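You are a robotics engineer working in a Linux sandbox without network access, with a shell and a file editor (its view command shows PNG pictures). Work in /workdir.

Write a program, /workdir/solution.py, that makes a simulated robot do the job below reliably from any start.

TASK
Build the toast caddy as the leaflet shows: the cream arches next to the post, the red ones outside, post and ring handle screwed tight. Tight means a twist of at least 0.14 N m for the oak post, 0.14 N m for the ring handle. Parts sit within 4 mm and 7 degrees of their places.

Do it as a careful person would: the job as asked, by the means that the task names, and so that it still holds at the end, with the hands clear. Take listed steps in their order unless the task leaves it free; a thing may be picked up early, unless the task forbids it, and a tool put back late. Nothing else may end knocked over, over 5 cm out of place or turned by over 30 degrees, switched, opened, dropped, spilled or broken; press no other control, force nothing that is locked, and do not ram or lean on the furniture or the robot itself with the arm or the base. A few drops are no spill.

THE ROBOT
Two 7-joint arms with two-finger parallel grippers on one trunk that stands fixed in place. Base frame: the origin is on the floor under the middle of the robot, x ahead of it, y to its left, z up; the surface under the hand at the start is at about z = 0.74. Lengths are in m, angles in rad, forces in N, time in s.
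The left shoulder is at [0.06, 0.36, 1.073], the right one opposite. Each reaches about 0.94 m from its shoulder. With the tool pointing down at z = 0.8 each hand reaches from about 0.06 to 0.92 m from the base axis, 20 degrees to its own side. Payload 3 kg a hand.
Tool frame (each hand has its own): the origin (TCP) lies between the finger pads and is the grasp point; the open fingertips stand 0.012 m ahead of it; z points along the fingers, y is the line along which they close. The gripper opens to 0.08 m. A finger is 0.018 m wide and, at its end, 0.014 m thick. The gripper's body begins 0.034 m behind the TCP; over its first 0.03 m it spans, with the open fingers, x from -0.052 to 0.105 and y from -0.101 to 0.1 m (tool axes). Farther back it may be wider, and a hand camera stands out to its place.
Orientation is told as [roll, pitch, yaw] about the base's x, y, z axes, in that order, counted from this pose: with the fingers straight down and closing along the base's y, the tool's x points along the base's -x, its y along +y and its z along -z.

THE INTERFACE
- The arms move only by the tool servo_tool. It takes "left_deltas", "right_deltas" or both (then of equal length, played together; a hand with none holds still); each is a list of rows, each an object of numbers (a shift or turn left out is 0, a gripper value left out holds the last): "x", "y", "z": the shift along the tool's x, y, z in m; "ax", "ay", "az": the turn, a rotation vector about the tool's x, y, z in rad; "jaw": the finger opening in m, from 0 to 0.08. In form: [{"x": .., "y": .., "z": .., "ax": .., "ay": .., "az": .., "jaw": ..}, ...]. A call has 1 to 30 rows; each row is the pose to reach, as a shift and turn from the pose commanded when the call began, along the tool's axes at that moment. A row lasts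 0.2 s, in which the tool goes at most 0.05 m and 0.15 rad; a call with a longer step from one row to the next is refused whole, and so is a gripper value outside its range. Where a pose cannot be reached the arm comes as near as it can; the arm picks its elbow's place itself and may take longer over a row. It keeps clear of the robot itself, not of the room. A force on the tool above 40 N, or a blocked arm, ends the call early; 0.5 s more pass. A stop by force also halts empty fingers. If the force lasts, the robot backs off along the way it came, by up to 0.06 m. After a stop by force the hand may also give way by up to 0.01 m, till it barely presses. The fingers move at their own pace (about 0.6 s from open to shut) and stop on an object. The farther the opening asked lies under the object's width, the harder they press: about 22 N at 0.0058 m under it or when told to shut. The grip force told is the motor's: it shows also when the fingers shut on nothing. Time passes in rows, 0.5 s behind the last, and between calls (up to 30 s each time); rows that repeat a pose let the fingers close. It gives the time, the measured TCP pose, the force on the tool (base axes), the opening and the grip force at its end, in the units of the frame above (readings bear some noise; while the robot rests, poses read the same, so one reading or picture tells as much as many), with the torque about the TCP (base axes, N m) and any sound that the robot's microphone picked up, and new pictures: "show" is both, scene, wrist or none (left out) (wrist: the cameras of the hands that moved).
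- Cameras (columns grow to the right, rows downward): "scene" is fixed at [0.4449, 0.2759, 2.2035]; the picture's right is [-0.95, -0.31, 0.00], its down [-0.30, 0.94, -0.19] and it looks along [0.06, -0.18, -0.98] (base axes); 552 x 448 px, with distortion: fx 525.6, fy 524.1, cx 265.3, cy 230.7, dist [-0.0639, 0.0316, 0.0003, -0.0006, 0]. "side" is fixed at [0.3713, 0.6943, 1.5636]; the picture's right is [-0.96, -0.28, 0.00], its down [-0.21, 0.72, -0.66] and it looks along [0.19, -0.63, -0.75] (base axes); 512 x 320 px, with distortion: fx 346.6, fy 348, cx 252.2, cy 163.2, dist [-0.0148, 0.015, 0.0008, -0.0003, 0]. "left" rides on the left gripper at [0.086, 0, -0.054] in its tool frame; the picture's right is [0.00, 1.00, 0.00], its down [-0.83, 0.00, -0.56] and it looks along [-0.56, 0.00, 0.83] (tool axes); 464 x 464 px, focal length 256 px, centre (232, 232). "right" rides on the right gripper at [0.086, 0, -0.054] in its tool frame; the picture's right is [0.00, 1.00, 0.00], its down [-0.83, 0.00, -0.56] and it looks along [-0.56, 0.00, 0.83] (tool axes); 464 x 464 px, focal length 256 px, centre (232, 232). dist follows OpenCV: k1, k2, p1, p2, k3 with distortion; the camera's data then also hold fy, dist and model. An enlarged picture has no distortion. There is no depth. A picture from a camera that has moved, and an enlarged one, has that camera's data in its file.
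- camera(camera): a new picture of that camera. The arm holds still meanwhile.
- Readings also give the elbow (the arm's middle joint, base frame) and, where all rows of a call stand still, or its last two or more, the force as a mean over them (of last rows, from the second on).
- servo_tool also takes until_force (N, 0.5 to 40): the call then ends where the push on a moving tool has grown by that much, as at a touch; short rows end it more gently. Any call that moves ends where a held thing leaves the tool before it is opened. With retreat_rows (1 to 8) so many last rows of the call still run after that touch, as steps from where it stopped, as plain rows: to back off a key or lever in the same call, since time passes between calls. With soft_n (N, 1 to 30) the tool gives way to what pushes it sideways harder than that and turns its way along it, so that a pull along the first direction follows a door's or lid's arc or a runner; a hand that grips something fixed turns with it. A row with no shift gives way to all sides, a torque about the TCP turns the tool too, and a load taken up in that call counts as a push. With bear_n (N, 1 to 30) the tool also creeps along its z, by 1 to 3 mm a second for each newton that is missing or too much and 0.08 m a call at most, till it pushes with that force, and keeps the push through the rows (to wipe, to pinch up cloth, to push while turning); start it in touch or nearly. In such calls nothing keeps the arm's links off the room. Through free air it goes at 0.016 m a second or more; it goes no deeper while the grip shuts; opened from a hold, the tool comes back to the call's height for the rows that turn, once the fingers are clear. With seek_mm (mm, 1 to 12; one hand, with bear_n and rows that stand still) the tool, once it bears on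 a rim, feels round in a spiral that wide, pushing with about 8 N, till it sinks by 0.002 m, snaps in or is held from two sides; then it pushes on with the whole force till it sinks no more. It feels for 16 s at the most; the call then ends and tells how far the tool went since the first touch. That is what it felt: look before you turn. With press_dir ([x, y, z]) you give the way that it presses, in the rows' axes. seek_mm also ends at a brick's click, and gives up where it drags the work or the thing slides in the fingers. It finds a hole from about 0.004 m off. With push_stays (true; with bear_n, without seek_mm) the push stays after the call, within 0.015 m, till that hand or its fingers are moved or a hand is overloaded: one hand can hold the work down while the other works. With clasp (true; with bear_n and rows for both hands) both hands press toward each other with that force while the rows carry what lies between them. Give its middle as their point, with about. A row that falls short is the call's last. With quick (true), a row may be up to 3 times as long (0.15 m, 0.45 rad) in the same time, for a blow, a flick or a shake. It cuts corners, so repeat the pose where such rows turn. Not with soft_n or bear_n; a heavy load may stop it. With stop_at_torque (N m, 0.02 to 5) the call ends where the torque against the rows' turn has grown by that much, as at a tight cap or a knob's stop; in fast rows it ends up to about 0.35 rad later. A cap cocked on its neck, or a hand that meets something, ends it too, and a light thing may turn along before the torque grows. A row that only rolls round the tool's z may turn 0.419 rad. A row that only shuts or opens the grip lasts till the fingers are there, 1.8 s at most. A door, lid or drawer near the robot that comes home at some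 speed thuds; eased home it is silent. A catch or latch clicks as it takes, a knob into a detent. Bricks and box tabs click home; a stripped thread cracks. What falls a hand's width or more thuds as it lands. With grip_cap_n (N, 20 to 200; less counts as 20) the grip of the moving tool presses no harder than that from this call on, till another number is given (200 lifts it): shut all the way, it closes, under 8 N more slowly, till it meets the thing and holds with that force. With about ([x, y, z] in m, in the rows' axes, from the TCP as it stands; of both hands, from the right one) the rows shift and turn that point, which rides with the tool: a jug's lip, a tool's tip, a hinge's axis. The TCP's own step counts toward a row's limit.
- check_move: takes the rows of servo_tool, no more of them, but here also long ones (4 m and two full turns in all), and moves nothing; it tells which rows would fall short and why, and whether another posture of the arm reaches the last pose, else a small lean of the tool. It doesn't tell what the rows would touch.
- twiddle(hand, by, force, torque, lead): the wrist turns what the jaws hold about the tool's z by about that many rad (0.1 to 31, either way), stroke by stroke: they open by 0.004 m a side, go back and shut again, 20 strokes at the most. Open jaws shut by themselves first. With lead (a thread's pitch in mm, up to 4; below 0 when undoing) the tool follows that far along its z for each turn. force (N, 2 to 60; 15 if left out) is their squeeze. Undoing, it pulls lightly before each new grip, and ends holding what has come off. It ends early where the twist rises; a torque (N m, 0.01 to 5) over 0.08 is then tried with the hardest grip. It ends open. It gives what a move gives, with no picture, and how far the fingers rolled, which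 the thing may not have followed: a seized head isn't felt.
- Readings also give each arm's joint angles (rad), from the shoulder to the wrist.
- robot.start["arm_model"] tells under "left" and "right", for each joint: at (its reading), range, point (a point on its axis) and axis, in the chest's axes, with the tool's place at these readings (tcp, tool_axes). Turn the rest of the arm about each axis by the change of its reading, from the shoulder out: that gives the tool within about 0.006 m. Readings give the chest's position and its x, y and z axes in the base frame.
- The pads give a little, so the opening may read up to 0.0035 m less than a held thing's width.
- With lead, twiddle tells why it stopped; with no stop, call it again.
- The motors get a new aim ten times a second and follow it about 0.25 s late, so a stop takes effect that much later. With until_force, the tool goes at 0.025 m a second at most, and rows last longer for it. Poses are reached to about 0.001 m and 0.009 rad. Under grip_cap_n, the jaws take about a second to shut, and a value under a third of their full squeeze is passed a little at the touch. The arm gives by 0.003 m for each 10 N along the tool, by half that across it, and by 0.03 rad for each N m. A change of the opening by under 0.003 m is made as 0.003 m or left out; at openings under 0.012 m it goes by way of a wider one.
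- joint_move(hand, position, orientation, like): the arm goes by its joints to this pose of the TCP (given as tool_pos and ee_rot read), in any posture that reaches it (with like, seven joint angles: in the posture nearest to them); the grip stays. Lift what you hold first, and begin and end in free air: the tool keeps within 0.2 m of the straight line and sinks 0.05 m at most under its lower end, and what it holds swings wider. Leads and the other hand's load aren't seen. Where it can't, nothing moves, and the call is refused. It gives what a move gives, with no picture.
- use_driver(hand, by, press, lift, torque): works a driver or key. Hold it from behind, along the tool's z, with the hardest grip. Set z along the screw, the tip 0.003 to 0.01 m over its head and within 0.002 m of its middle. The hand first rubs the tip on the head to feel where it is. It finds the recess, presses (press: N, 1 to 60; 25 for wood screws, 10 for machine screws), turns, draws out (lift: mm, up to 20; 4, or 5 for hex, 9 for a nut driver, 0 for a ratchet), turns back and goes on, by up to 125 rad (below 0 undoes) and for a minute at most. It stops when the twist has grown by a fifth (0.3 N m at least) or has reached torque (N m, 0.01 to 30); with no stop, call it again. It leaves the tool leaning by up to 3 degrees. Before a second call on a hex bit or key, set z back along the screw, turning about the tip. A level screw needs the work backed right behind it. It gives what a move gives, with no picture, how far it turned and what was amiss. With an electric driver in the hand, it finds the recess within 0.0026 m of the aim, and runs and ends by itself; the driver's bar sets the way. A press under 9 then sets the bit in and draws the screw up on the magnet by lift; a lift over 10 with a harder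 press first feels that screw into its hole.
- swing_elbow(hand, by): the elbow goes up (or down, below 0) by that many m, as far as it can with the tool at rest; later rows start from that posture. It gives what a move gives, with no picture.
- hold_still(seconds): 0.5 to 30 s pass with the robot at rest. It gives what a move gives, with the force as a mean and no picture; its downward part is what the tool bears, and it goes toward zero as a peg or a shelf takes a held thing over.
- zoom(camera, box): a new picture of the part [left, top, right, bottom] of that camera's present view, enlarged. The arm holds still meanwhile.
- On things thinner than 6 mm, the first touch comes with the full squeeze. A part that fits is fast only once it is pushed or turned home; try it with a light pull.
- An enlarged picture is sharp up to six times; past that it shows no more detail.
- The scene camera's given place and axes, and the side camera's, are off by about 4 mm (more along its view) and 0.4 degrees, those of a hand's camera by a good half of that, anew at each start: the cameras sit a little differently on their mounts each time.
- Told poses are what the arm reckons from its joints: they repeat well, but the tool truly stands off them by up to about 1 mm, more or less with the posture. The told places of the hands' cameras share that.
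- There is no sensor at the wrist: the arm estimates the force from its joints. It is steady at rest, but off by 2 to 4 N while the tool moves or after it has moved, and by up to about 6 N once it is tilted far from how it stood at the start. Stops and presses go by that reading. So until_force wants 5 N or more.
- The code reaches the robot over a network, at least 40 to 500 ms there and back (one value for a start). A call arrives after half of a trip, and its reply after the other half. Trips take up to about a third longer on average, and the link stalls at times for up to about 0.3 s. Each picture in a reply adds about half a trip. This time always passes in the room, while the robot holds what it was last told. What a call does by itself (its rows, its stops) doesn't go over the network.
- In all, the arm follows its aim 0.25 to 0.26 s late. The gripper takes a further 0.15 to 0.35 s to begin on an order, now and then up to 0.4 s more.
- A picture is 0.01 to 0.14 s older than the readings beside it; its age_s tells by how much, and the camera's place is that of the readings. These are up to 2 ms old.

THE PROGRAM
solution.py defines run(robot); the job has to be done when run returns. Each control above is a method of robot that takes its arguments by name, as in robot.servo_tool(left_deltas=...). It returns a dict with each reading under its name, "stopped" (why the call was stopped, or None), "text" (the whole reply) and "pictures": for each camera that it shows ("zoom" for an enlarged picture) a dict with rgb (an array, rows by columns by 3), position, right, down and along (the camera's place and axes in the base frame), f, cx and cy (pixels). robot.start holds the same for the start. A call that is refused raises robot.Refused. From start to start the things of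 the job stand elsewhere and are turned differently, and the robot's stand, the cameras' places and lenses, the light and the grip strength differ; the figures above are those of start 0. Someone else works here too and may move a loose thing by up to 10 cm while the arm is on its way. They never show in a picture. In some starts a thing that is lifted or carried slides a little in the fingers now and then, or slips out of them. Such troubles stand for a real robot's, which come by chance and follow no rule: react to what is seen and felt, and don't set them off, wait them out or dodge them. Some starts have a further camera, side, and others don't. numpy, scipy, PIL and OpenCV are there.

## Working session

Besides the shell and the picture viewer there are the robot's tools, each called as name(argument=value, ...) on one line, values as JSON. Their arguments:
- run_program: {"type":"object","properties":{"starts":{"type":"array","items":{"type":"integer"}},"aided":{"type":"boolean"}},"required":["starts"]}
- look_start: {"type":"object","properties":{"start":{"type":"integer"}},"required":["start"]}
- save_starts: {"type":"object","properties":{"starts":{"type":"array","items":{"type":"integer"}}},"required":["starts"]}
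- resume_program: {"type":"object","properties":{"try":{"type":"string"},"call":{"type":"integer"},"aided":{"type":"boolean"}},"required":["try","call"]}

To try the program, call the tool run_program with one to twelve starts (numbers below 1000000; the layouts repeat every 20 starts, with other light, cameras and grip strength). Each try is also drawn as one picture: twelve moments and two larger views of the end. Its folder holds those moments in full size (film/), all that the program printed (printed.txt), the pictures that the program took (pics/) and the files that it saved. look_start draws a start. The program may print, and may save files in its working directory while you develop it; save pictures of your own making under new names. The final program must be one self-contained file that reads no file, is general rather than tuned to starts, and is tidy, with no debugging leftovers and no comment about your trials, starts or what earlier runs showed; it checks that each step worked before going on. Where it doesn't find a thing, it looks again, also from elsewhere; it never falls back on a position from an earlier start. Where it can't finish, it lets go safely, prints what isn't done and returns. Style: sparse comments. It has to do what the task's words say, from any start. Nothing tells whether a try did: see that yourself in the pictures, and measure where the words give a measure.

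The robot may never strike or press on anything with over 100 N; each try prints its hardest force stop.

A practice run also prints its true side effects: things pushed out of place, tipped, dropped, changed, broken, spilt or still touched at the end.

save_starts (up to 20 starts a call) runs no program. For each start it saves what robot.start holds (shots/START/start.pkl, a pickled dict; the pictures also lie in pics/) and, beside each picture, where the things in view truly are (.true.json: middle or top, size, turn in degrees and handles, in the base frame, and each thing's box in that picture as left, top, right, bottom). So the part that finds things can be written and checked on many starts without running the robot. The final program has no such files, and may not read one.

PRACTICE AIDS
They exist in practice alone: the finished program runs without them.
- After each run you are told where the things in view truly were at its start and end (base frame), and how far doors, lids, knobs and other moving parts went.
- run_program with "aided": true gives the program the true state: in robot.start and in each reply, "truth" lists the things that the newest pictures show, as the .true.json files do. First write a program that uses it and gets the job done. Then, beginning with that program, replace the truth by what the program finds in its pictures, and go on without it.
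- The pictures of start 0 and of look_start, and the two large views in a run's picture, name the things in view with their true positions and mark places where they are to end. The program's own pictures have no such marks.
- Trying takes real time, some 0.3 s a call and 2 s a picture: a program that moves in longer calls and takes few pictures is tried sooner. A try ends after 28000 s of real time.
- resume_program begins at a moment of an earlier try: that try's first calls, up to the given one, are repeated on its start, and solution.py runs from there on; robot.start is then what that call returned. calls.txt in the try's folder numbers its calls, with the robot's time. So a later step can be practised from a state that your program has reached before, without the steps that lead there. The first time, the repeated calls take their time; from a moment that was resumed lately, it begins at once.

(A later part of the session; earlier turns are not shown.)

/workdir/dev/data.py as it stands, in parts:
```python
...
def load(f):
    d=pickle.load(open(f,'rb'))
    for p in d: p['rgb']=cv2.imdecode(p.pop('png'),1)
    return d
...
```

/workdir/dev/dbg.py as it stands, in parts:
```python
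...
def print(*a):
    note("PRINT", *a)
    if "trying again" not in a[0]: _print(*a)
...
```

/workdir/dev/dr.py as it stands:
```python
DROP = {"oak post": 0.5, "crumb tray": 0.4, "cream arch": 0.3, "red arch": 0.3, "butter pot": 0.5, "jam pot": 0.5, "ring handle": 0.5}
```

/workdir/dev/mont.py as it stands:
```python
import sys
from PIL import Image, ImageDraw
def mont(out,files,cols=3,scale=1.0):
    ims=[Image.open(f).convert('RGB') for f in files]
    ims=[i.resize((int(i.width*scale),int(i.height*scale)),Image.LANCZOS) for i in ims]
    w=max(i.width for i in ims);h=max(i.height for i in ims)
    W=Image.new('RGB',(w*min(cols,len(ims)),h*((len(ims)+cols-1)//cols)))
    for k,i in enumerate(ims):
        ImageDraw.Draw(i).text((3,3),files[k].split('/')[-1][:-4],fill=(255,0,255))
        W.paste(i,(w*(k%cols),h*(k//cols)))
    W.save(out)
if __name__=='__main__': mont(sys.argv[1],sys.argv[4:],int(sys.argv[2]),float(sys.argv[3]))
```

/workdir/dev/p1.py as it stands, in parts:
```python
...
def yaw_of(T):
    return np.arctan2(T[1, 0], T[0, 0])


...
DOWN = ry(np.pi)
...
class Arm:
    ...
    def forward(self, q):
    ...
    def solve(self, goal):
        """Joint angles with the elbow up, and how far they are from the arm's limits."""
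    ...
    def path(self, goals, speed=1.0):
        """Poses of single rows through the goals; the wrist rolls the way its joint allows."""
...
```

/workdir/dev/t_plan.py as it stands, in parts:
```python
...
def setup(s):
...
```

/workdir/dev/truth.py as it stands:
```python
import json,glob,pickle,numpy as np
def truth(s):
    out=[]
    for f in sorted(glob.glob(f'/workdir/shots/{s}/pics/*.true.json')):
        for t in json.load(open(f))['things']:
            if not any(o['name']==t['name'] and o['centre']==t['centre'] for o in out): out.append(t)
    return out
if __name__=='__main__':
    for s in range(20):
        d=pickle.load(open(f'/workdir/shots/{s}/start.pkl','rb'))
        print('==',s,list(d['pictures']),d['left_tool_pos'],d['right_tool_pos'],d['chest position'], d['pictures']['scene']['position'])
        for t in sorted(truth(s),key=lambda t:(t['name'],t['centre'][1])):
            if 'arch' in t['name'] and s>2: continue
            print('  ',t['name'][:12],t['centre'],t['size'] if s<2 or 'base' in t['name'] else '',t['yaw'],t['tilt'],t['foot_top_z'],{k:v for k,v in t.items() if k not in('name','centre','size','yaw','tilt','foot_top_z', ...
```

```bash
cd /workdir/runs; cat > ../dev/lg.sh <<'E'
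#!/bin/bash
# lg.sh run start [pattern] : condensed log
grep -E "${3:-DROP|PRINT|search|true|put down|hand over|REPLY|FITTED}" /workdir/runs/$1_start$2/log.txt | sed -E 's/; trying again//; s/; the commanded pose is now the measured one//; s/\((-?[0-9.e-]+ ){5,}[0-9.e-]+\)//; s/ #[0-9]+ #[0-9]+ #[0-9]+ #([0-9]+)/ ..#\1/; s/servo_tool //' | awk '/FITTED/ {printf "[%s ok] ", $4; next} /slipped out/ {next} {print}' | cut -c1-${W:-170}
E
chmod +x ../dev/lg.sh; for s in 20 22 23 25 27; do echo; echo == $s; ../dev/lg.sh 016 $s | head -48; done
```

```text
== 20
14 t82 DROP oak post [632 237 889]
22 t118 search oak post 0.31 [644 333 811] [-0.02 0.01 1.00]  ..#20
23 t118   true [642 334 810] err 2 tilt 0 1
[oak ok] 55 t294 DROP crumb tray [670 118 840]
63 t330 search crumb tray 1.1 [678 121 749] [-0.03 -0.00 1.00]  ..#39
64 t330   true [678 122 747] err 2 tilt 0 2
[crumb ok] 85 t397 put down [636 -211 756] 46.5
[crumb ok] [cream ok] 121 t540 DROP cream arch [609 165 980]
129 t574 search cream arch 0.46 [727 384 753] [0.08 -1.00 -0.02]  ..#69
130 t574   true [730 383 750] err 4 tilt 90 91
136 t596 hand over 4
[cream ok] [cream ok] [cream ok] [red ok] [red ok] [red ok] [red ok] 246 t950 DROP butter pot [727 184 880]
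254 t985 search butter pot 0.83 [715 175 768] [-0.20 -0.98 0.01]  ..#127
255 t985   true [715 176 766] err 2 tilt 90 89
261 t1007 hand over 1
[butter ok] [jam ok] 296 t1122 DROP ring handle [502 -116 982]
304 t1152 search ring handle 0.79 [690 -166 748] [0.95 0.25 -0.20]  ..#150
305 t1152   true [687 -167 749] err 3 tilt 101 102
310 t1167 PRINT the fingers met something on the way to the ring handle
317 t1191 search ring handle 0.7 [688 -165 749] [0.94 0.27 -0.21]  ..#157
318 t1191   true [687 -167 749] err 2 tilt 101 102
323 t1207 PRINT the fingers met something on the way to the ring handle
330 t1231 search ring handle 0.76 [688 -165 749] [0.94 0.27 -0.22]  ..#164
331 t1231   true [687 -167 749] err 2 tilt 101 103
336 t1244 PRINT the fingers met something on the way to the ring handle
343 t1270 search ring handle 0.73 [688 -165 749] [0.95 0.26 -0.18]  ..#171
344 t1270   true [687 -167 749] err 2 tilt 101 101
350 t1298 hand over 0
[ring ok] 394 t1471 PRINT The toast caddy is built.

== 22
14 t74 DROP oak post [643 60 900]
22 t97 search oak post 0.13 [620 195 803] [0.04 0.26 0.97]  ..#20
23 t97   true [483 237 753] err 152 tilt 90 15
29 t117 PRINT the fingers did not close on the oak post
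36 t137 search oak post 0.52 [482 237 753] [-0.87 -0.49 -0.01]  ..#27
37 t137   true [483 237 753] err 1 tilt 90 91
42 t151 PRINT the fingers met something on the way to the oak post
49 t179 search oak post 0.67 [482 237 753] [-0.87 -0.50 -0.00]  ..#34
50 t179   true [483 237 753] err 1 tilt 90 90
56 t193 put down [475 175 752] 4.6
62 t225 hand over 0
73 t261 REPLY right hand out of reach, approached as far as the arm can: row 8 (row 8: joint 7 at its end (1 is at the shoulder); short by 0.0 m and 0.087
74 t263 REPLY right hand out of reach, approached as far as the arm can: row 1 (row 1: joint 7 at its end (1 is at the shoulder); short by 0.0 m and 0.122

== 23
14 t72 DROP oak post [550 56 900]
22 t92 search oak post 0.62 [577 145 771] [-0.03 1.00 0.05]  ..#20
23 t92   true [577 145 770] err 1 tilt 87 87
29 t109 put down [440 140 752] 3.2
35 t142 hand over 0
[oak ok] [crumb ok] 80 t328 put down [440 175 747] 89.8
81 t331 DROP crumb tray [465 282 860]
89 t358 search crumb tray 0.86 [471 305 755] [0.02 -0.02 1.00]  ..#50
90 t358   true [472 305 755] err 1 tilt 0 2
96 t372 put down [440 175 747] 90.0
[crumb ok] [cream ok] [cream ok] 154 t559 REPLY right hand out of reach, approached as far as the arm can: row 1 (row 1: the arm is stretched; short by 0.013 m and 0.0 ra
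[cream ok] 164 t586 DROP cream arch [484 201 981]
172 t611 search cream arch 0.7 [304 282 759] [0.98 -0.21 -0.05]  ..#87
173 t611   true [306 282 758] err 2 tilt 92 93
179 t634 hand over 6
[cream ok] [red ok] [red ok] [red ok] [red ok] 263 t874 DROP butter pot [576 380 881]
271 t897 search butter pot 0.76 [581 468 768] [-0.01 -0.01 1.00]  ..#133
272 t897   true [580 468 768] err 1 tilt 0 1
[butter ok] 293 t954 DROP jam pot [550 -255 881]
301 t985 search jam pot 0.68 [562 -319 769] [-0.02 0.00 1.00]  ..#147
302 t985   true [560 -318 768] err 2 tilt 0 1
[jam ok] 339 t1067 hand over 0
344 t1094 DROP ring handle [492 33 1042]
352 t1120 search ring handle 0.71 [442 35 749] [-0.40 -0.89 -0.21]  ..#171
353 t1120   true [441 36 749] err 1 tilt 101 102
354 t1120 PRINT no ring handle in sight that can be picked up
361 t1150 search ring handle 0.76 [442 35 749] [-0.40 -0.89 -0.23]  ..#176
362 t1150   true [441 36 749] err 2 tilt 101 103
363 t1150 PRINT no ring handle in sight that can be picked up
370 t1177 search ring handle 0.7 [442 35 749] [-0.40 -0.89 -0.23]  ..#181
371 t1177   true [441 36 749] err 2 tilt 101 103
372 t1177 PRINT no ring handle in sight that can be picked up
379 t1206 search ring handle 0.74 [442 35 749] [-0.39 -0.90 -0.21]  ..#186
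380 t1206   true [441 36 749] err 1 tilt 101 102
381 t1206 PRINT no ring handle in sight that can be picked up
388 t1229 search ring handle 0.66 [441 35 748] [-0.41 -0.89 -0.21]  ..#191
389 t1229   true [441 36 749] err 1 tilt 101 102
390 t1229 PRINT no ring handle in sight that can be picked up
397 t1257 search ring handle 0.71 [442 35 748] [-0.39 -0.89 -0.23]  ..#196
398 t1257   true [441 36 749] err 2 tilt 101 103
399 t1257 PRINT no ring handle in sight that can be picked up
406 t1285 search ring handle 0.73 [442 35 749] [-0.41 -0.88 -0.22]  ..#201
407 t1285   true [441 36 749] err 1 tilt 101 103
408 t1285 PRINT no ring handle in sight that can be picked up
415 t1308 search ring handle 0.68 [442 35 749] [-0.43 -0.88 -0.21]  ..#206
416 t1308   true [441 36 749] err 1 tilt 101 102
417 t1308 PRINT no ring handle in sight that can be picked up
424 t1337 search ring handle 0.72 [442 36 749] [-0.43 -0.87 -0.22]  ..#211

== 25
14 t73 DROP oak post [630 164 893]
22 t96 search oak post 0.17 [684 206 771] [0.02 1.00 0.02]  ..#20
23 t96   true [566 249 752] err 127 tilt 90 89
28 t112 PRINT the oak post is not where it was
35 t134 search oak post 0.08 [662 252 775] [0.84 0.18 0.52]  ..#27
36 t134   true [566 249 752] err 98 tilt 90 59
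44 t183 search oak post 0.6 [566 248 752] [-1.00 -0.04 -0.01]  ..#37
45 t183   true [566 249 752] err 1 tilt 90 91
46 t183 PRINT no oak post in sight that can be picked up
53 t216 search oak post 0.62 [566 248 752] [-1.00 -0.04 -0.01]  ..#42
54 t216   true [566 249 752] err 1 tilt 90 91
55 t216 PRINT no oak post in sight that can be picked up
62 t246 search oak post 0.71 [566 248 752] [-1.00 -0.03 -0.01]  ..#47
63 t246   true [566 249 752] err 1 tilt 90 90
64 t246 PRINT no oak post in sight that can be picked up
71 t275 search oak post 0.67 [566 248 752] [-1.00 -0.03 -0.00]  ..#52
72 t275   true [566 249 752] err 1 tilt 90 90
73 t275 PRINT no oak post in sight that can be picked up
80 t299 search oak post 0.53 [566 248 752] [-1.00 -0.03 -0.00]  ..#57
81 t299   true [566 249 752] err 1 tilt 90 90
82 t299 PRINT no oak post in sight that can be picked up
89 t323 search oak post 0.6 [566 248 752] [-1.00 -0.03 0.00]  ..#62
90 t323   true [566 249 752] err 1 tilt 90 90
91 t323 PRINT no oak post in sight that can be picked up
98 t352 search oak post 0.7 [566 248 752] [-1.00 -0.04 -0.01]  ..#67
99 t352   true [566 249 752] err 1 tilt 90 90
100 t352 PRINT no oak post in sight that can be picked up
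107 t380 search oak post 0.74 [566 248 752] [-1.00 -0.04 -0.00]  ..#72
108 t380   true [566 249 752] err 1 tilt 90 90
109 t380 PRINT no oak post in sight that can be picked up
116 t405 search oak post 0.72 [566 248 752] [-1.00 -0.03 -0.00]  ..#77
117 t405   true [566 249 752] err 1 tilt 90 90
118 t405 PRINT no oak post in sight that can be picked up
125 t430 search oak post 0.78 [566 248 752] [-1.00 -0.03 -0.01]  ..#82
126 t430   true [566 249 752] err 1 tilt 90 90
127 t430 PRINT no oak post in sight that can be picked up
134 t458 search oak post 0.65 [566 248 752] [-1.00 -0.03 -0.01]  ..#87
135 t458   true [566 249 752] err 1 tilt 90 90
136 t458 PRINT no oak post in sight that can be picked up
143 t483 search oak post 0.74 [566 248 752] [-1.00 -0.03 0.00]  ..#92
144 t483   true [566 249 752] err 1 tilt 90 90
145 t483 PRINT no oak post in sight that can be picked up
146 t483 PRINT Not done: the oak post could not be fitted. Not fitted: 4 cream arch, 4 red arch, 1 jam pot, 1 butter pot, 2 crumb tray, 1 ring handle, 1 oak post

== 27
[oak ok] 39 t269 DROP crumb tray [573 29 939]
47 t304 search crumb tray 0.96 [450 -97 753] [-0.02 0.20 0.98]  ..#32
48 t304   true [450 -95 752] err 2 tilt 9 11
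54 t326 put down [440 0 747] 9.7
[crumb ok] 75 t412 put down [440 0 747] 90.2
[crumb ok] [cream ok] [cream ok] [cream ok] 141 t688 DROP cream arch [484 -82 1019]
149 t724 search cream arch 0.89 [488 -71 759] [0.11 -0.97 -0.23]  ..#78
150 t724   true [487 -70 757] err 2 tilt 103 103
156 t759 hand over 4
[cream ok] [red ok] 191 t912 DROP red arch [465 -226 920]
199 t952 search red arch 0.77 [456 -291 752] [0.19 -0.98 -0.00]  ..#101
200 t952   true [455 -290 750] err 3 tilt 90 90
206 t981 hand over 6
[red ok] [red ok] [red ok] [butter ok] 275 t1218 DROP jam pot [587 -146 880]
283 t1259 search jam pot 0.8 [604 -223 770] [-0.00 0.00 1.00]  ..#140
284 t1259   true [604 -222 768] err 2 tilt 0 0
[jam ok] 305 t1333 hand over 0
[ring ok] 349 t1538 PRINT The toast caddy is built.
```

```bash
cd /workdir/runs; W=200 ../dev/lg.sh 016 28 | grep -v "   true.*err [0-4] " | head -60; sed -n '62,76p' 016_start22/log.txt | cut -c1-200 | grep -v anchor
```

```text
14 t92 DROP oak post [475 33 892]
22 t133 search oak post 0.044 [478 30 810] [-0.09 -0.00 1.00]  ..#20
23 t133   true [478 56 772] err 45 tilt 90 5
26 t160 search oak post 0.11 [481 -102 799] [-0.02 0.05 1.00]  ..#24 #25 #26
27 t160   true [478 56 772] err 160 tilt 90 3
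33 t188 search oak post 0.17 [473 -55 777] [0.22 0.97 -0.10]  ..#30
34 t188   true [478 56 772] err 111 tilt 90 96
38 t206 PRINT the oak post is not where it was
45 t235 search oak post 0.55 [477 56 772] [0.17 -0.99 0.00]  ..#36
52 t264 hand over 0
[oak ok] [crumb ok] [crumb ok] [cream ok] [cream ok] 142 t654 DROP cream arch [470 -256 960]
150 t686 search cream arch 0.71 [301 -313 758] [-0.97 0.18 -0.18]  ..#84
156 t708 PRINT the fingers met something on the way to the cream arch
163 t734 search cream arch 0.83 [301 -312 758] [-0.96 0.20 -0.18]  ..#91
169 t753 PRINT the fingers met something on the way to the cream arch
176 t780 search cream arch 0.9 [301 -312 758] [-0.96 0.20 -0.17]  ..#98
187 t806 DROP cream arch [478 -220 939]
195 t836 search cream arch 0.8 [365 -227 762] [-0.00 0.99 -0.17]  ..#105
205 t862 hand over 0
[cream ok] 224 t928 PRINT the cream arch is not where it was
231 t962 search cream arch 0.76 [299 -315 758] [-0.96 0.20 -0.20]  ..#120
237 t979 PRINT the fingers met something on the way to the cream arch
244 t1008 search cream arch 0.91 [300 -314 758] [-0.96 0.20 -0.20]  ..#127
249 t1016 PRINT the cream arch is not where it was
256 t1046 search cream arch 0.84 [300 -315 758] [-0.96 0.20 -0.21]  ..#133
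262 t1046 PRINT no cream arch in sight that can be picked up
269 t1080 search cream arch 0.88 [300 -314 758] [-0.96 0.20 -0.20]  ..#138
275 t1090 PRINT the cream arch is not where it was
282 t1116 search cream arch 0.87 [300 -315 758] [-0.96 0.20 -0.21]  ..#144
287 t1125 PRINT the cream arch is not where it was
294 t1154 search cream arch 0.9 [300 -315 758] [-0.96 0.20 -0.20]  ..#150
300 t1154 PRINT no cream arch in sight that can be picked up
307 t1189 search cream arch 0.9 [300 -315 758] [-0.96 0.20 -0.20]  ..#155
313 t1189 PRINT no cream arch in sight that can be picked up
320 t1224 search cream arch 0.84 [300 -315 758] [-0.96 0.20 -0.20]  ..#160
326 t1237 REPLY stopped in row 2 (right hand): the force on the tool passed its limit at 40 N (the readings are from after the stop); the commanded pose is 
328 t1250 hand over 0
[cream ok] [red ok] [red ok] [red ok] [red ok] [butter ok] [jam ok] 455 t1663 DROP ring handle [377 -351 903]
463 t1698 search ring handle 0.46 [361 -438 758] [0.16 0.97 -0.19]  ..#226
469 t1715 PRINT the fingers met something on the way to the ring handle
476 t1748 search ring handle 0.49 [360 -438 757] [0.14 0.97 -0.20]  ..#233
482 t1761 REPLY stopped in row 2 (right hand): the force on the tool passed its limit at 40 N (the readings are from after the stop); the commanded pose is 
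483 t1765 PRINT the fingers met something on the way to the ring handle
490 t1792 search ring handle 0.43 [360 -437 758] [0.18 0.96 -0.22]  ..#240
496 t1805 REPLY stopped in row 2 (right hand): the force on the tool passed its limit at 40 N (the readings are from after the stop); the commanded pose is 
497 t1810 PRINT the fingers met something on the way to the ring handle
504 t1840 search ring handle 0.47 [360 -437 757] [0.17 0.96 -0.24]  ..#247
510 t1853 REPLY stopped in row 2 (right hand): the force on the tool passed its limit at 40 N (the readings are from after the stop); the commanded pose is 
511 t1857 PRINT the fingers met something on the way to the ring handle
518 t1889 search ring handle 0.48 [359 -438 757] [0.18 0.95 -0.24]  ..#254
524 t1905 PRINT the fingers met something on the way to the ring handle
531 t1937 search ring handle 0.48 [361 -438 758] [0.22 0.96 -0.19]  ..#261
537 t1953 PRINT the fingers met something on the way to the ring handle
544 t1985 search ring handle 0.47 [360 -438 757] [0.15 0.96 -0.24]  ..#268
546 t1985 PRINT no ring handle in sight that can be picked up
553 t2015 search ring handle 0.45 [360 -437 757] [0.16 0.96 -0.24]  ..#273
559 t2033 PRINT the fingers met something on the way to the ring handle
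566 t2060 search ring handle 0.45 [361 -437 758] [0.19 0.96 -0.22]  ..#280
572 t2071 REPLY stopped in row 2 (right hand): the force on the tool passed its limit at 40 N (the readings are from after the stop); the commanded pose is 
573 t2075 PRINT the fingers met something on the way to the ring handle
61 t219 grip 0.023 0.43 None
62 t225 hand over 0
63 t225   vantage 185 0.59 0.59
64 t229 see 0.8 [0.3 4.6 -5.0] 2.2 #39
65 t232 see 0.47 [-2.3 -4.0 3.7] 2.1 #39 #40
66 t235 grip 0.024 0.68 None
67 t249   base [-0.7 -1.2 0.2] 0.066 0.92
68 t250   vantage 65 0.59 0.59
71 t255 held 0.51 slid [-0.4 -1.4 1.8] [-0.6 6.2 -1.1] at [-1 -1 39] [2.2 10.8 -3.6] #42 #43
72 t261 lowered -2.0 [0.3 0.2 4.6] [-0.8 -1.2 -3.6] True
73 t261 REPLY servo_tool right hand out of reach, approached as far as the arm can: row 8 (row 8: joint 7 at its end (1 is at the shoulder); short by 0.0 m and 0.087
74 t263 REPLY servo_tool right hand out of reach, approached as far as the arm can: row 1 (row 1: joint 7 at its end (1 is at the shoulder); short by 0.0 m and 0.122
```

```bash
cd /workdir/runs; python ../dev/mont.py ../dev/m.png 4 0.9 016_start25/o053_4[01].jpg 016_start23/o352_1{69,70}.jpg 016_start20/o304_1{48,49}.jpg 016_start22/o036_2[56].jpg
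```

```text
(no output)
```

View /workdir/dev/m.png

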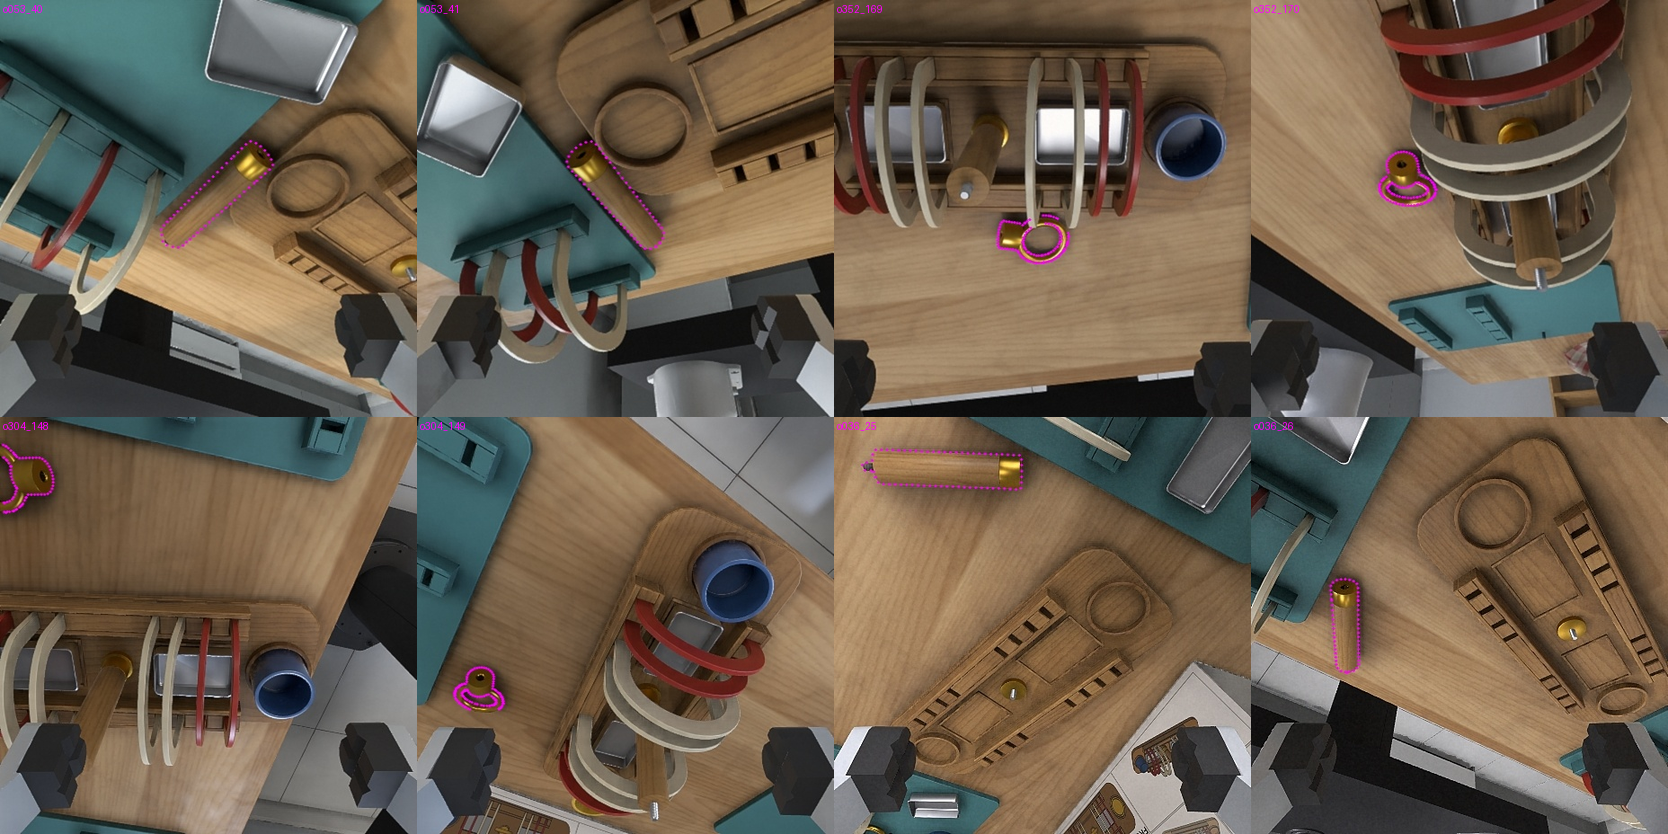

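```bash
cd /workdir/runs; sed -n '305,311p;344,350p' 016_start20/log.txt | cut -c1-150; awk '$2>1158 && $2<1169' 016_start20/calls.txt; sed -n '37,43p' 016_start22/log.txt | cut -c1-150; awk '$2>143 && $2<153' 016_start22/calls.txt;  sed -n '152,157p;465,470p' 016_start28/log.txt | cut -c1-150; awk '$2>700 && $2<709' 016_start28/calls.txt
```

```text
304 t1152 search ring handle 0.79 [690 -166 748] [0.95 0.25 -0.20] (0 0.79 0.77 0.37 0.78 0.4 0.45 0.37 0.4 0.18 0.38 0.78 0.77) #147 #148 #149 #150
305 t1152   true [687 -167 749] err 3 tilt 101 102
306 t1152 chose right ring handle [690 -166 748] -4.2 0 True 10 4
307 t1152   vantage 190 0.92 0.92
308 t1160 see 0.72 [-1.5 3.0 -1.3] 2.1 #151
309 t1163 see 0.67 [0.1 -2.2 2.2] 1.8 #151 #152
310 t1167 PRINT the fingers met something on the way to the ring handle; trying again
343 t1270 search ring handle 0.73 [688 -165 749] [0.95 0.26 -0.18] (0.73 0.66 0.68 0.63 0.51 0.16 0.2 0.12 0.34 0.11 0.36 0.14 0.18) #168 #169 #170 #1
344 t1270   true [687 -167 749] err 2 tilt 101 101
345 t1270 chose right ring handle [688 -165 749] -7.5 0 True 8 4
346 t1270   vantage 174 0.92 0.92
347 t1276 see 0.88 [-1.4 1.0 -1.4] 1.8 #172
348 t1280 see 0.69 [0.6 -2.0 1.4] 3.6 #172 #173
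349 t1285 grip 0.049 0.83 None
653 1159.6 s servo_tool
654 1159.8 s zoom
655 1163.1 s servo_tool
656 1163.3 s zoom
657 1165.9 s servo_tool
658 1167.2 s servo_tool
36 t137 search oak post 0.52 [482 237 753] [-0.87 -0.49 -0.01] (0.07 0.52 0.1 0.22 0.1 0.08 0.1 0.06 0.1 0.09 0.08 0.07 0.08) #24 #25 #26 #27
37 t137   true [483 237 753] err 1 tilt 90 91
38 t137 chose left oak post [482 237 753] -3.8 0 True 15 13
39 t137   vantage 175 0.81 0.81
40 t144 see 0.49 [0.32 0.09 -0.02] 1.2 #28
41 t147 see 0.46 [-0.62 0.55 -0.41] 1.6 #28 #29
42 t151 PRINT the fingers met something on the way to the oak post; trying again
92 144.0 s servo_tool
93 144.2 s zoom
94 147.2 s servo_tool
95 147.3 s zoom
96 149.9 s servo_tool
97 151.2 s servo_tool
151 t686   true [303 -312 757] err 3 tilt 100 101
152 t686 chose right cream arch [301 -313 758] -4.3 0 True 32 2
153 t686   vantage 32 0.65 0.65
154 t692 see 0.94 [0.5 -1.5 -2.6] 1.9 #85
155 t703 see 0.91 [1.0 2.2 2.2] 0.91 #85 #86
156 t708 PRINT the fingers met something on the way to the cream arch; trying again
464 t1698   true [361 -437 757] err 1 tilt 101 101
465 t1698 chose right ring handle [361 -438 758] -4.9 0 True 10 2
466 t1698   vantage 60 0.83 0.83
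467 t1705 see 0.54 [-3.2 5.0 -5.3] 2.5 #227
468 t1710 see 0.55 [2.7 -4.6 4.0] 2.8 #227 #228
469 t1715 PRINT the fingers met something on the way to the ring handle; trying again
346 700.4 s servo_tool
347 702.6 s servo_tool
348 703.1 s zoom
349 706.0 s servo_tool
350 707.5 s servo_tool
```

```bash
cd /workdir/runs; grep -E "chose" 016_start28/log.txt | tail -22 | cut -c1-100 | awk '{printf "%s %s %s %s %s %s; ", $1,$4,$(NF-4),$(NF-3),$(NF-1),$NF}'; python ../dev/mont.py ../dev/m.png 4 0.9 016_start28/o463_22[45].jpg 016_start28/o468_228.jpg 016_start28/o150_8[23].jpg 016_start28/o155_86.jpg  016_start28/o022_{18,19}.jpg
```

```text
246 right -5.1 0 33 2; 272 right -5.2 0 32 2; 284 right -5.1 0 32 2; 322 right -5.2 0 33 2; 343 left 3.1 2 6 77; 358 left 3.2 2 6 47; 373 right 3.2 2 6 28; 404 right 3.2 2 6 13; 419 left 3.7 5 3 32; 435 right 3.5 5 3 16; 450 right -3.1 0 7 10; 465 right -4.9 0 10 2; 478 right -6.1 0 10 2; 492 right -7.3 0 10 2; 506 right -8.3 0 10 2; 520 right -9.5 0 10 2; 533 right -9.7 0 10 2; 555 right -11.4 0 10 2; 568 right -12.1 0 10 2; 582 right -13.3 0 10 2; 596 right -14.2 0 10 2; 619 right -15.1 0 10 2; 
```

View /workdir/dev/m.png

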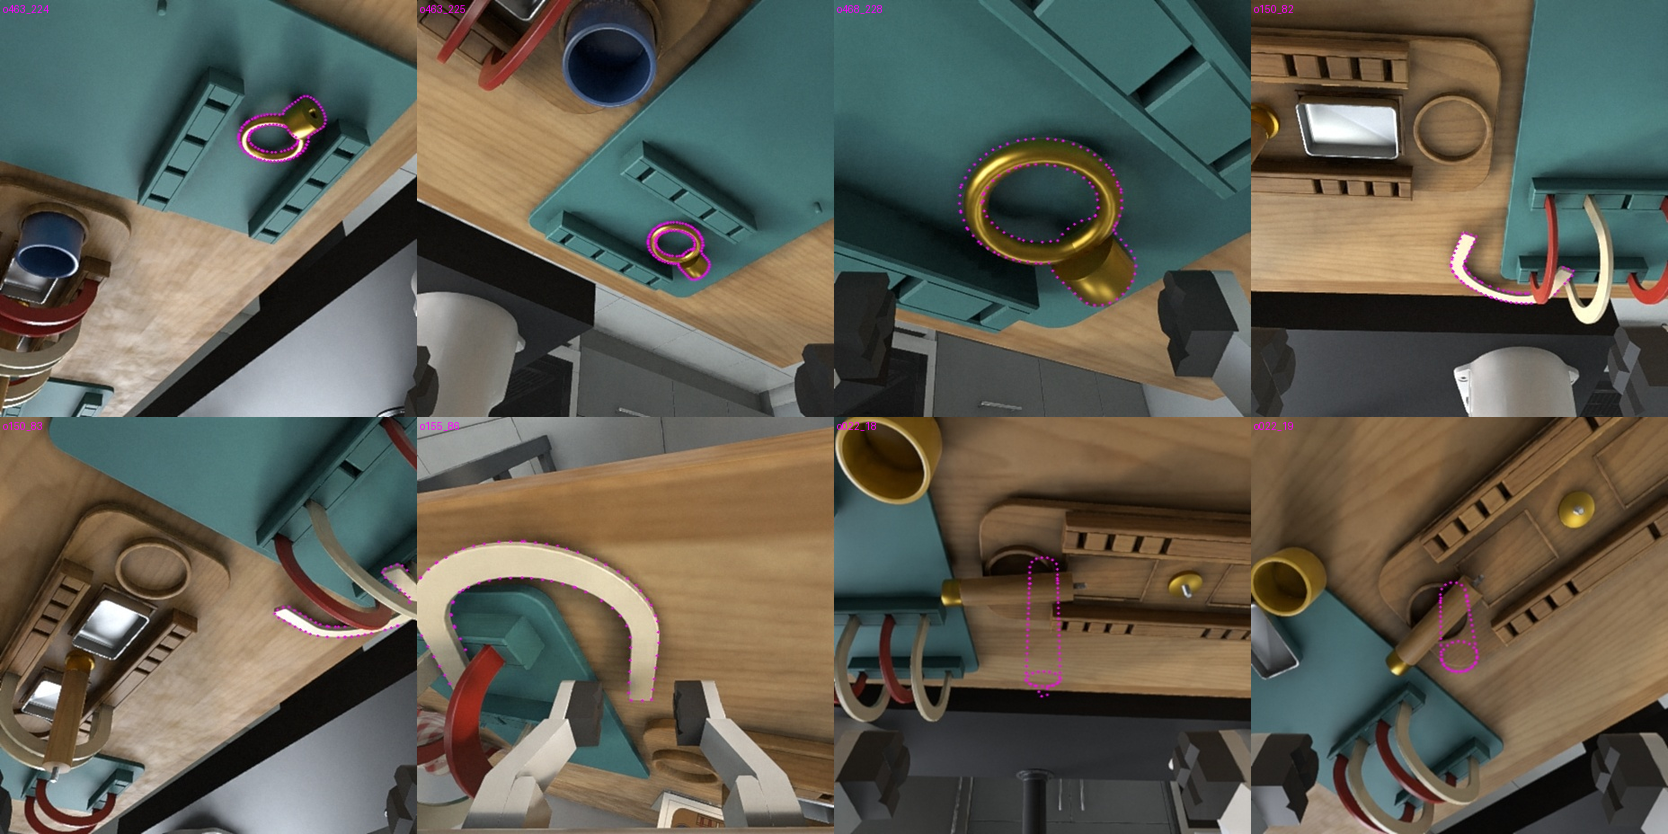

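```bash
cd /workdir; tail -8 runs/016_start22/calls.txt; cat > solution.py <<'E'
def run(robot):
    s=robot.start
    for k in s:
        if k.startswith('right_') : print(k, s[k])
    print(s.get('text','')[:300]); print(s['arm_model']['right']['range'] if 'arm_model' in s else None)
E
```

```text
157 255.4 s servo_tool
158 255.5 s zoom
159 255.7 s zoom
160 257.6 s servo_tool
161 261.0 s servo_tool
162 263.4 s servo_tool
163 264.2 s servo_tool
164 265.3 s servo_tool
```

resume_program(try="016_start22", call=162)

```text
start 22: the program ran to its end; ended at 263 s after 0 calls; force stops 0; side effects: tc post is still touched; picture: runs/017_start22/film.png
truly, at the start (base frame, m): toast caddy base middle [0.644, 0.06, 0.755], turned -103.0 degrees; tall arch middle [0.525, 0.386, 0.795], turned -85.0 degrees; tall arch middle [0.532, 0.316, 0.795], turned -85.0 degrees; low arch middle [0.522, 0.421, 0.785], turned -85.0 degrees; low arch middle [0.528, 0.351, 0.785], turned -85.0 degrees; tall arch middle [0.52, -0.237, 0.795], turned -90.0 degrees; tall arch middle [0.52, -0.272, 0.795], turned -90.0 degrees; low arch middle [0.52, -0.202, 0.785], turned -90.0 degrees; low arch middle [0.52, -0.307, 0.785], turned -90.0 degrees; crumb tray middle [0.659, 0.357, 0.755], turned -85.0 degrees; butter pot middle [0.756, 0.353, 0.768], turned 19.0 degrees; crumb tray middle [0.658, -0.214, 0.755], turned -151.0 degrees; jam pot middle [0.71, -0.32, 0.768], turned -90.0 degrees; oak post middle [0.627, 0.474, 0.81], turned -85.0 degrees; ring handle middle [0.61, -0.358, 0.757], turned -111.0 degrees; teal drying board middle [0.595, -0.275, 0.753], turned -90.0 degrees
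truly, at the end (base frame, m): toast caddy base middle [0.644, 0.059, 0.755], turned -103.0 degrees; tall arch middle [0.525, 0.386, 0.795], turned -85.0 degrees; tall arch middle [0.532, 0.316, 0.795], turned -85.0 degrees; low arch middle [0.522, 0.421, 0.785], turned -85.0 degrees; low arch middle [0.528, 0.351, 0.785], turned -85.0 degrees; tall arch middle [0.52, -0.237, 0.795], turned -90.0 degrees; tall arch middle [0.52, -0.272, 0.795], turned -90.0 degrees; low arch middle [0.52, -0.202, 0.785], turned -90.0 degrees; low arch middle [0.52, -0.307, 0.785], turned -90.0 degrees; crumb tray middle [0.659, 0.357, 0.755], turned -85.0 degrees; butter pot middle [0.756, 0.353, 0.768], turned 19.0 degrees; crumb tray middle [0.658, -0.214, 0.755], turned -151.0 degrees; jam pot middle [0.71, -0.32, 0.768], turned -90.0 degrees; oak post middle [0.644, 0.059, 0.823], turned 53.0 degrees; ring handle middle [0.61, -0.358, 0.757], turned -111.0 degrees; toast caddy leaflet middle [0.932, 0.004, 0.873], turned -80.0 degrees
right_tool_pos [0.6443, 0.0595, 0.8627]
right_ee_rot [0.0, -0.008, -1.991]
right_force [1.4, -2.8, -1.8]
right_ft_torque [0.12, -0.11, 0.03]
right_gripper_width 0.024
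right_grasp_force 24.7
right_joint angles [1.436, 1.421, -1.403, 1.377, 1.382, 1.442, 2.077]
right_elbow [0.1829, -0.059, 1.1072]
clock: 263.4
left_tool_pos: [0.7344, 0.2259, 1.0775]
left_ee_rot: [0.003, -0.246, -2.082]
left_force: [-0.4, 1.3, -0.2]
left_ft_torque: [-0.1, -0.06, 0.21]
left_gripper_width: 0.0801
left_grasp_force: 0.0
left_joint angles: [-0.627, 0.85, 1.196, 1.318, -0.531, 1.471, -1.6]
left_elbow: [0.313, 0.449,
[[-2.86234, 2.86234], [-1.72788, 1.72788], [-2.86234, 2.86234], [0.10472, 3.03687], [-2.86234, 2.86234], [-0.57596, 3.12414], [-3.64774, 2.07694]]
```

```bash
cd /workdir/dev; cat > t_a.py <<'E'
from t_plan import *
j=setup(2); a=j.arms[1]
d=load('/workdir/runs/016_start22/data.pkl') if os.path.exists('/workdir/runs/016_start22/data.pkl') else []
for i in range(36,len(d)):
    p=d[i]; T=p['tool']; print(i,p['hand'],T[:3,3],'z',T[:3,2],'yaw',round(yaw_of(T@DOWN),2), j.arms[p['hand']=='right'].solve(T))
q=np.array([1.436, 1.421, -1.403, 1.377, 1.382, 1.442, 2.077]); T,P,A=a.forward(q); print(yaw_of(T@DOWN),A[6],a.solve(T), a.q0)
E
python t_a.py
```

```text
36 left [0.46 0.23 0.8 ] z [ 0.05 -0.06 -1.  ] yaw 0.51 (array([0.3 , 0.27, 0.03, 2.66, 0.22, 0.15, 0.62]), np.float64(0.02381721966133965))
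37 left [0.58 0.13 0.9 ] z [-0.22  0.11 -0.97] yaw 2.67 (array([ 0.43,  0.4 ,  0.  ,  1.94, -0.01,  1.05, -3.18]), np.float64(0.47137865634886866))
38 left [0.48 0.18 0.8 ] z [ 0.03  0.02 -1.  ] yaw -2.64 (array([ 0.41,  0.31, -0.01,  2.54, -0.1 ,  0.28, -2.14]), np.float64(0.15080643330727572))
39 right [ 0.39 -0.13  1.22] z [ 0.11  0.22 -0.97] yaw 1.1 (array([ 0.57, -0.64, -0.01,  2.36,  0.13,  1.21, -0.58]), np.float64(0.32574623247157775))
40 right [ 0.48 -0.04  1.1 ] z [-0.26  0.43 -0.87] yaw 2.07 (array([ 0.54, -0.07, -0.04,  2.12,  0.57,  1.18, -1.82]), np.float64(0.5681917386951666))
41 right [0.64 0.06 0.9 ] z [-0. -0. -1.] yaw -1.01 (array([ 0.63,  0.71, -0.  ,  1.47, -0.  ,  0.96,  1.63]), np.float64(0.4423132618904755))
42 right [0.64 0.06 0.9 ] z [ 0.  0. -1.] yaw -1.01 (array([0.62, 0.71, 0.  , 1.48, 0.  , 0.95, 1.63]), np.float64(0.4420965916851807))
43 left [0.73 0.23 1.08] z [-0.11 -0.22 -0.97] yaw -2.08 (array([ 0.14,  0.5 , -0.01,  1.33,  0.24,  1.4 , -1.99]), np.float64(0.879720354829257))
-1.9916609818832791 [-0.   -0.01 -1.  ] (array([ 0.62,  0.77, -0.  ,  1.46, -0.01,  0.92, -3.66]), np.float64(-0.016626599810732667)) [ 0.23 -0.1   0.09  2.22  0.01  1.02  0.31]
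```

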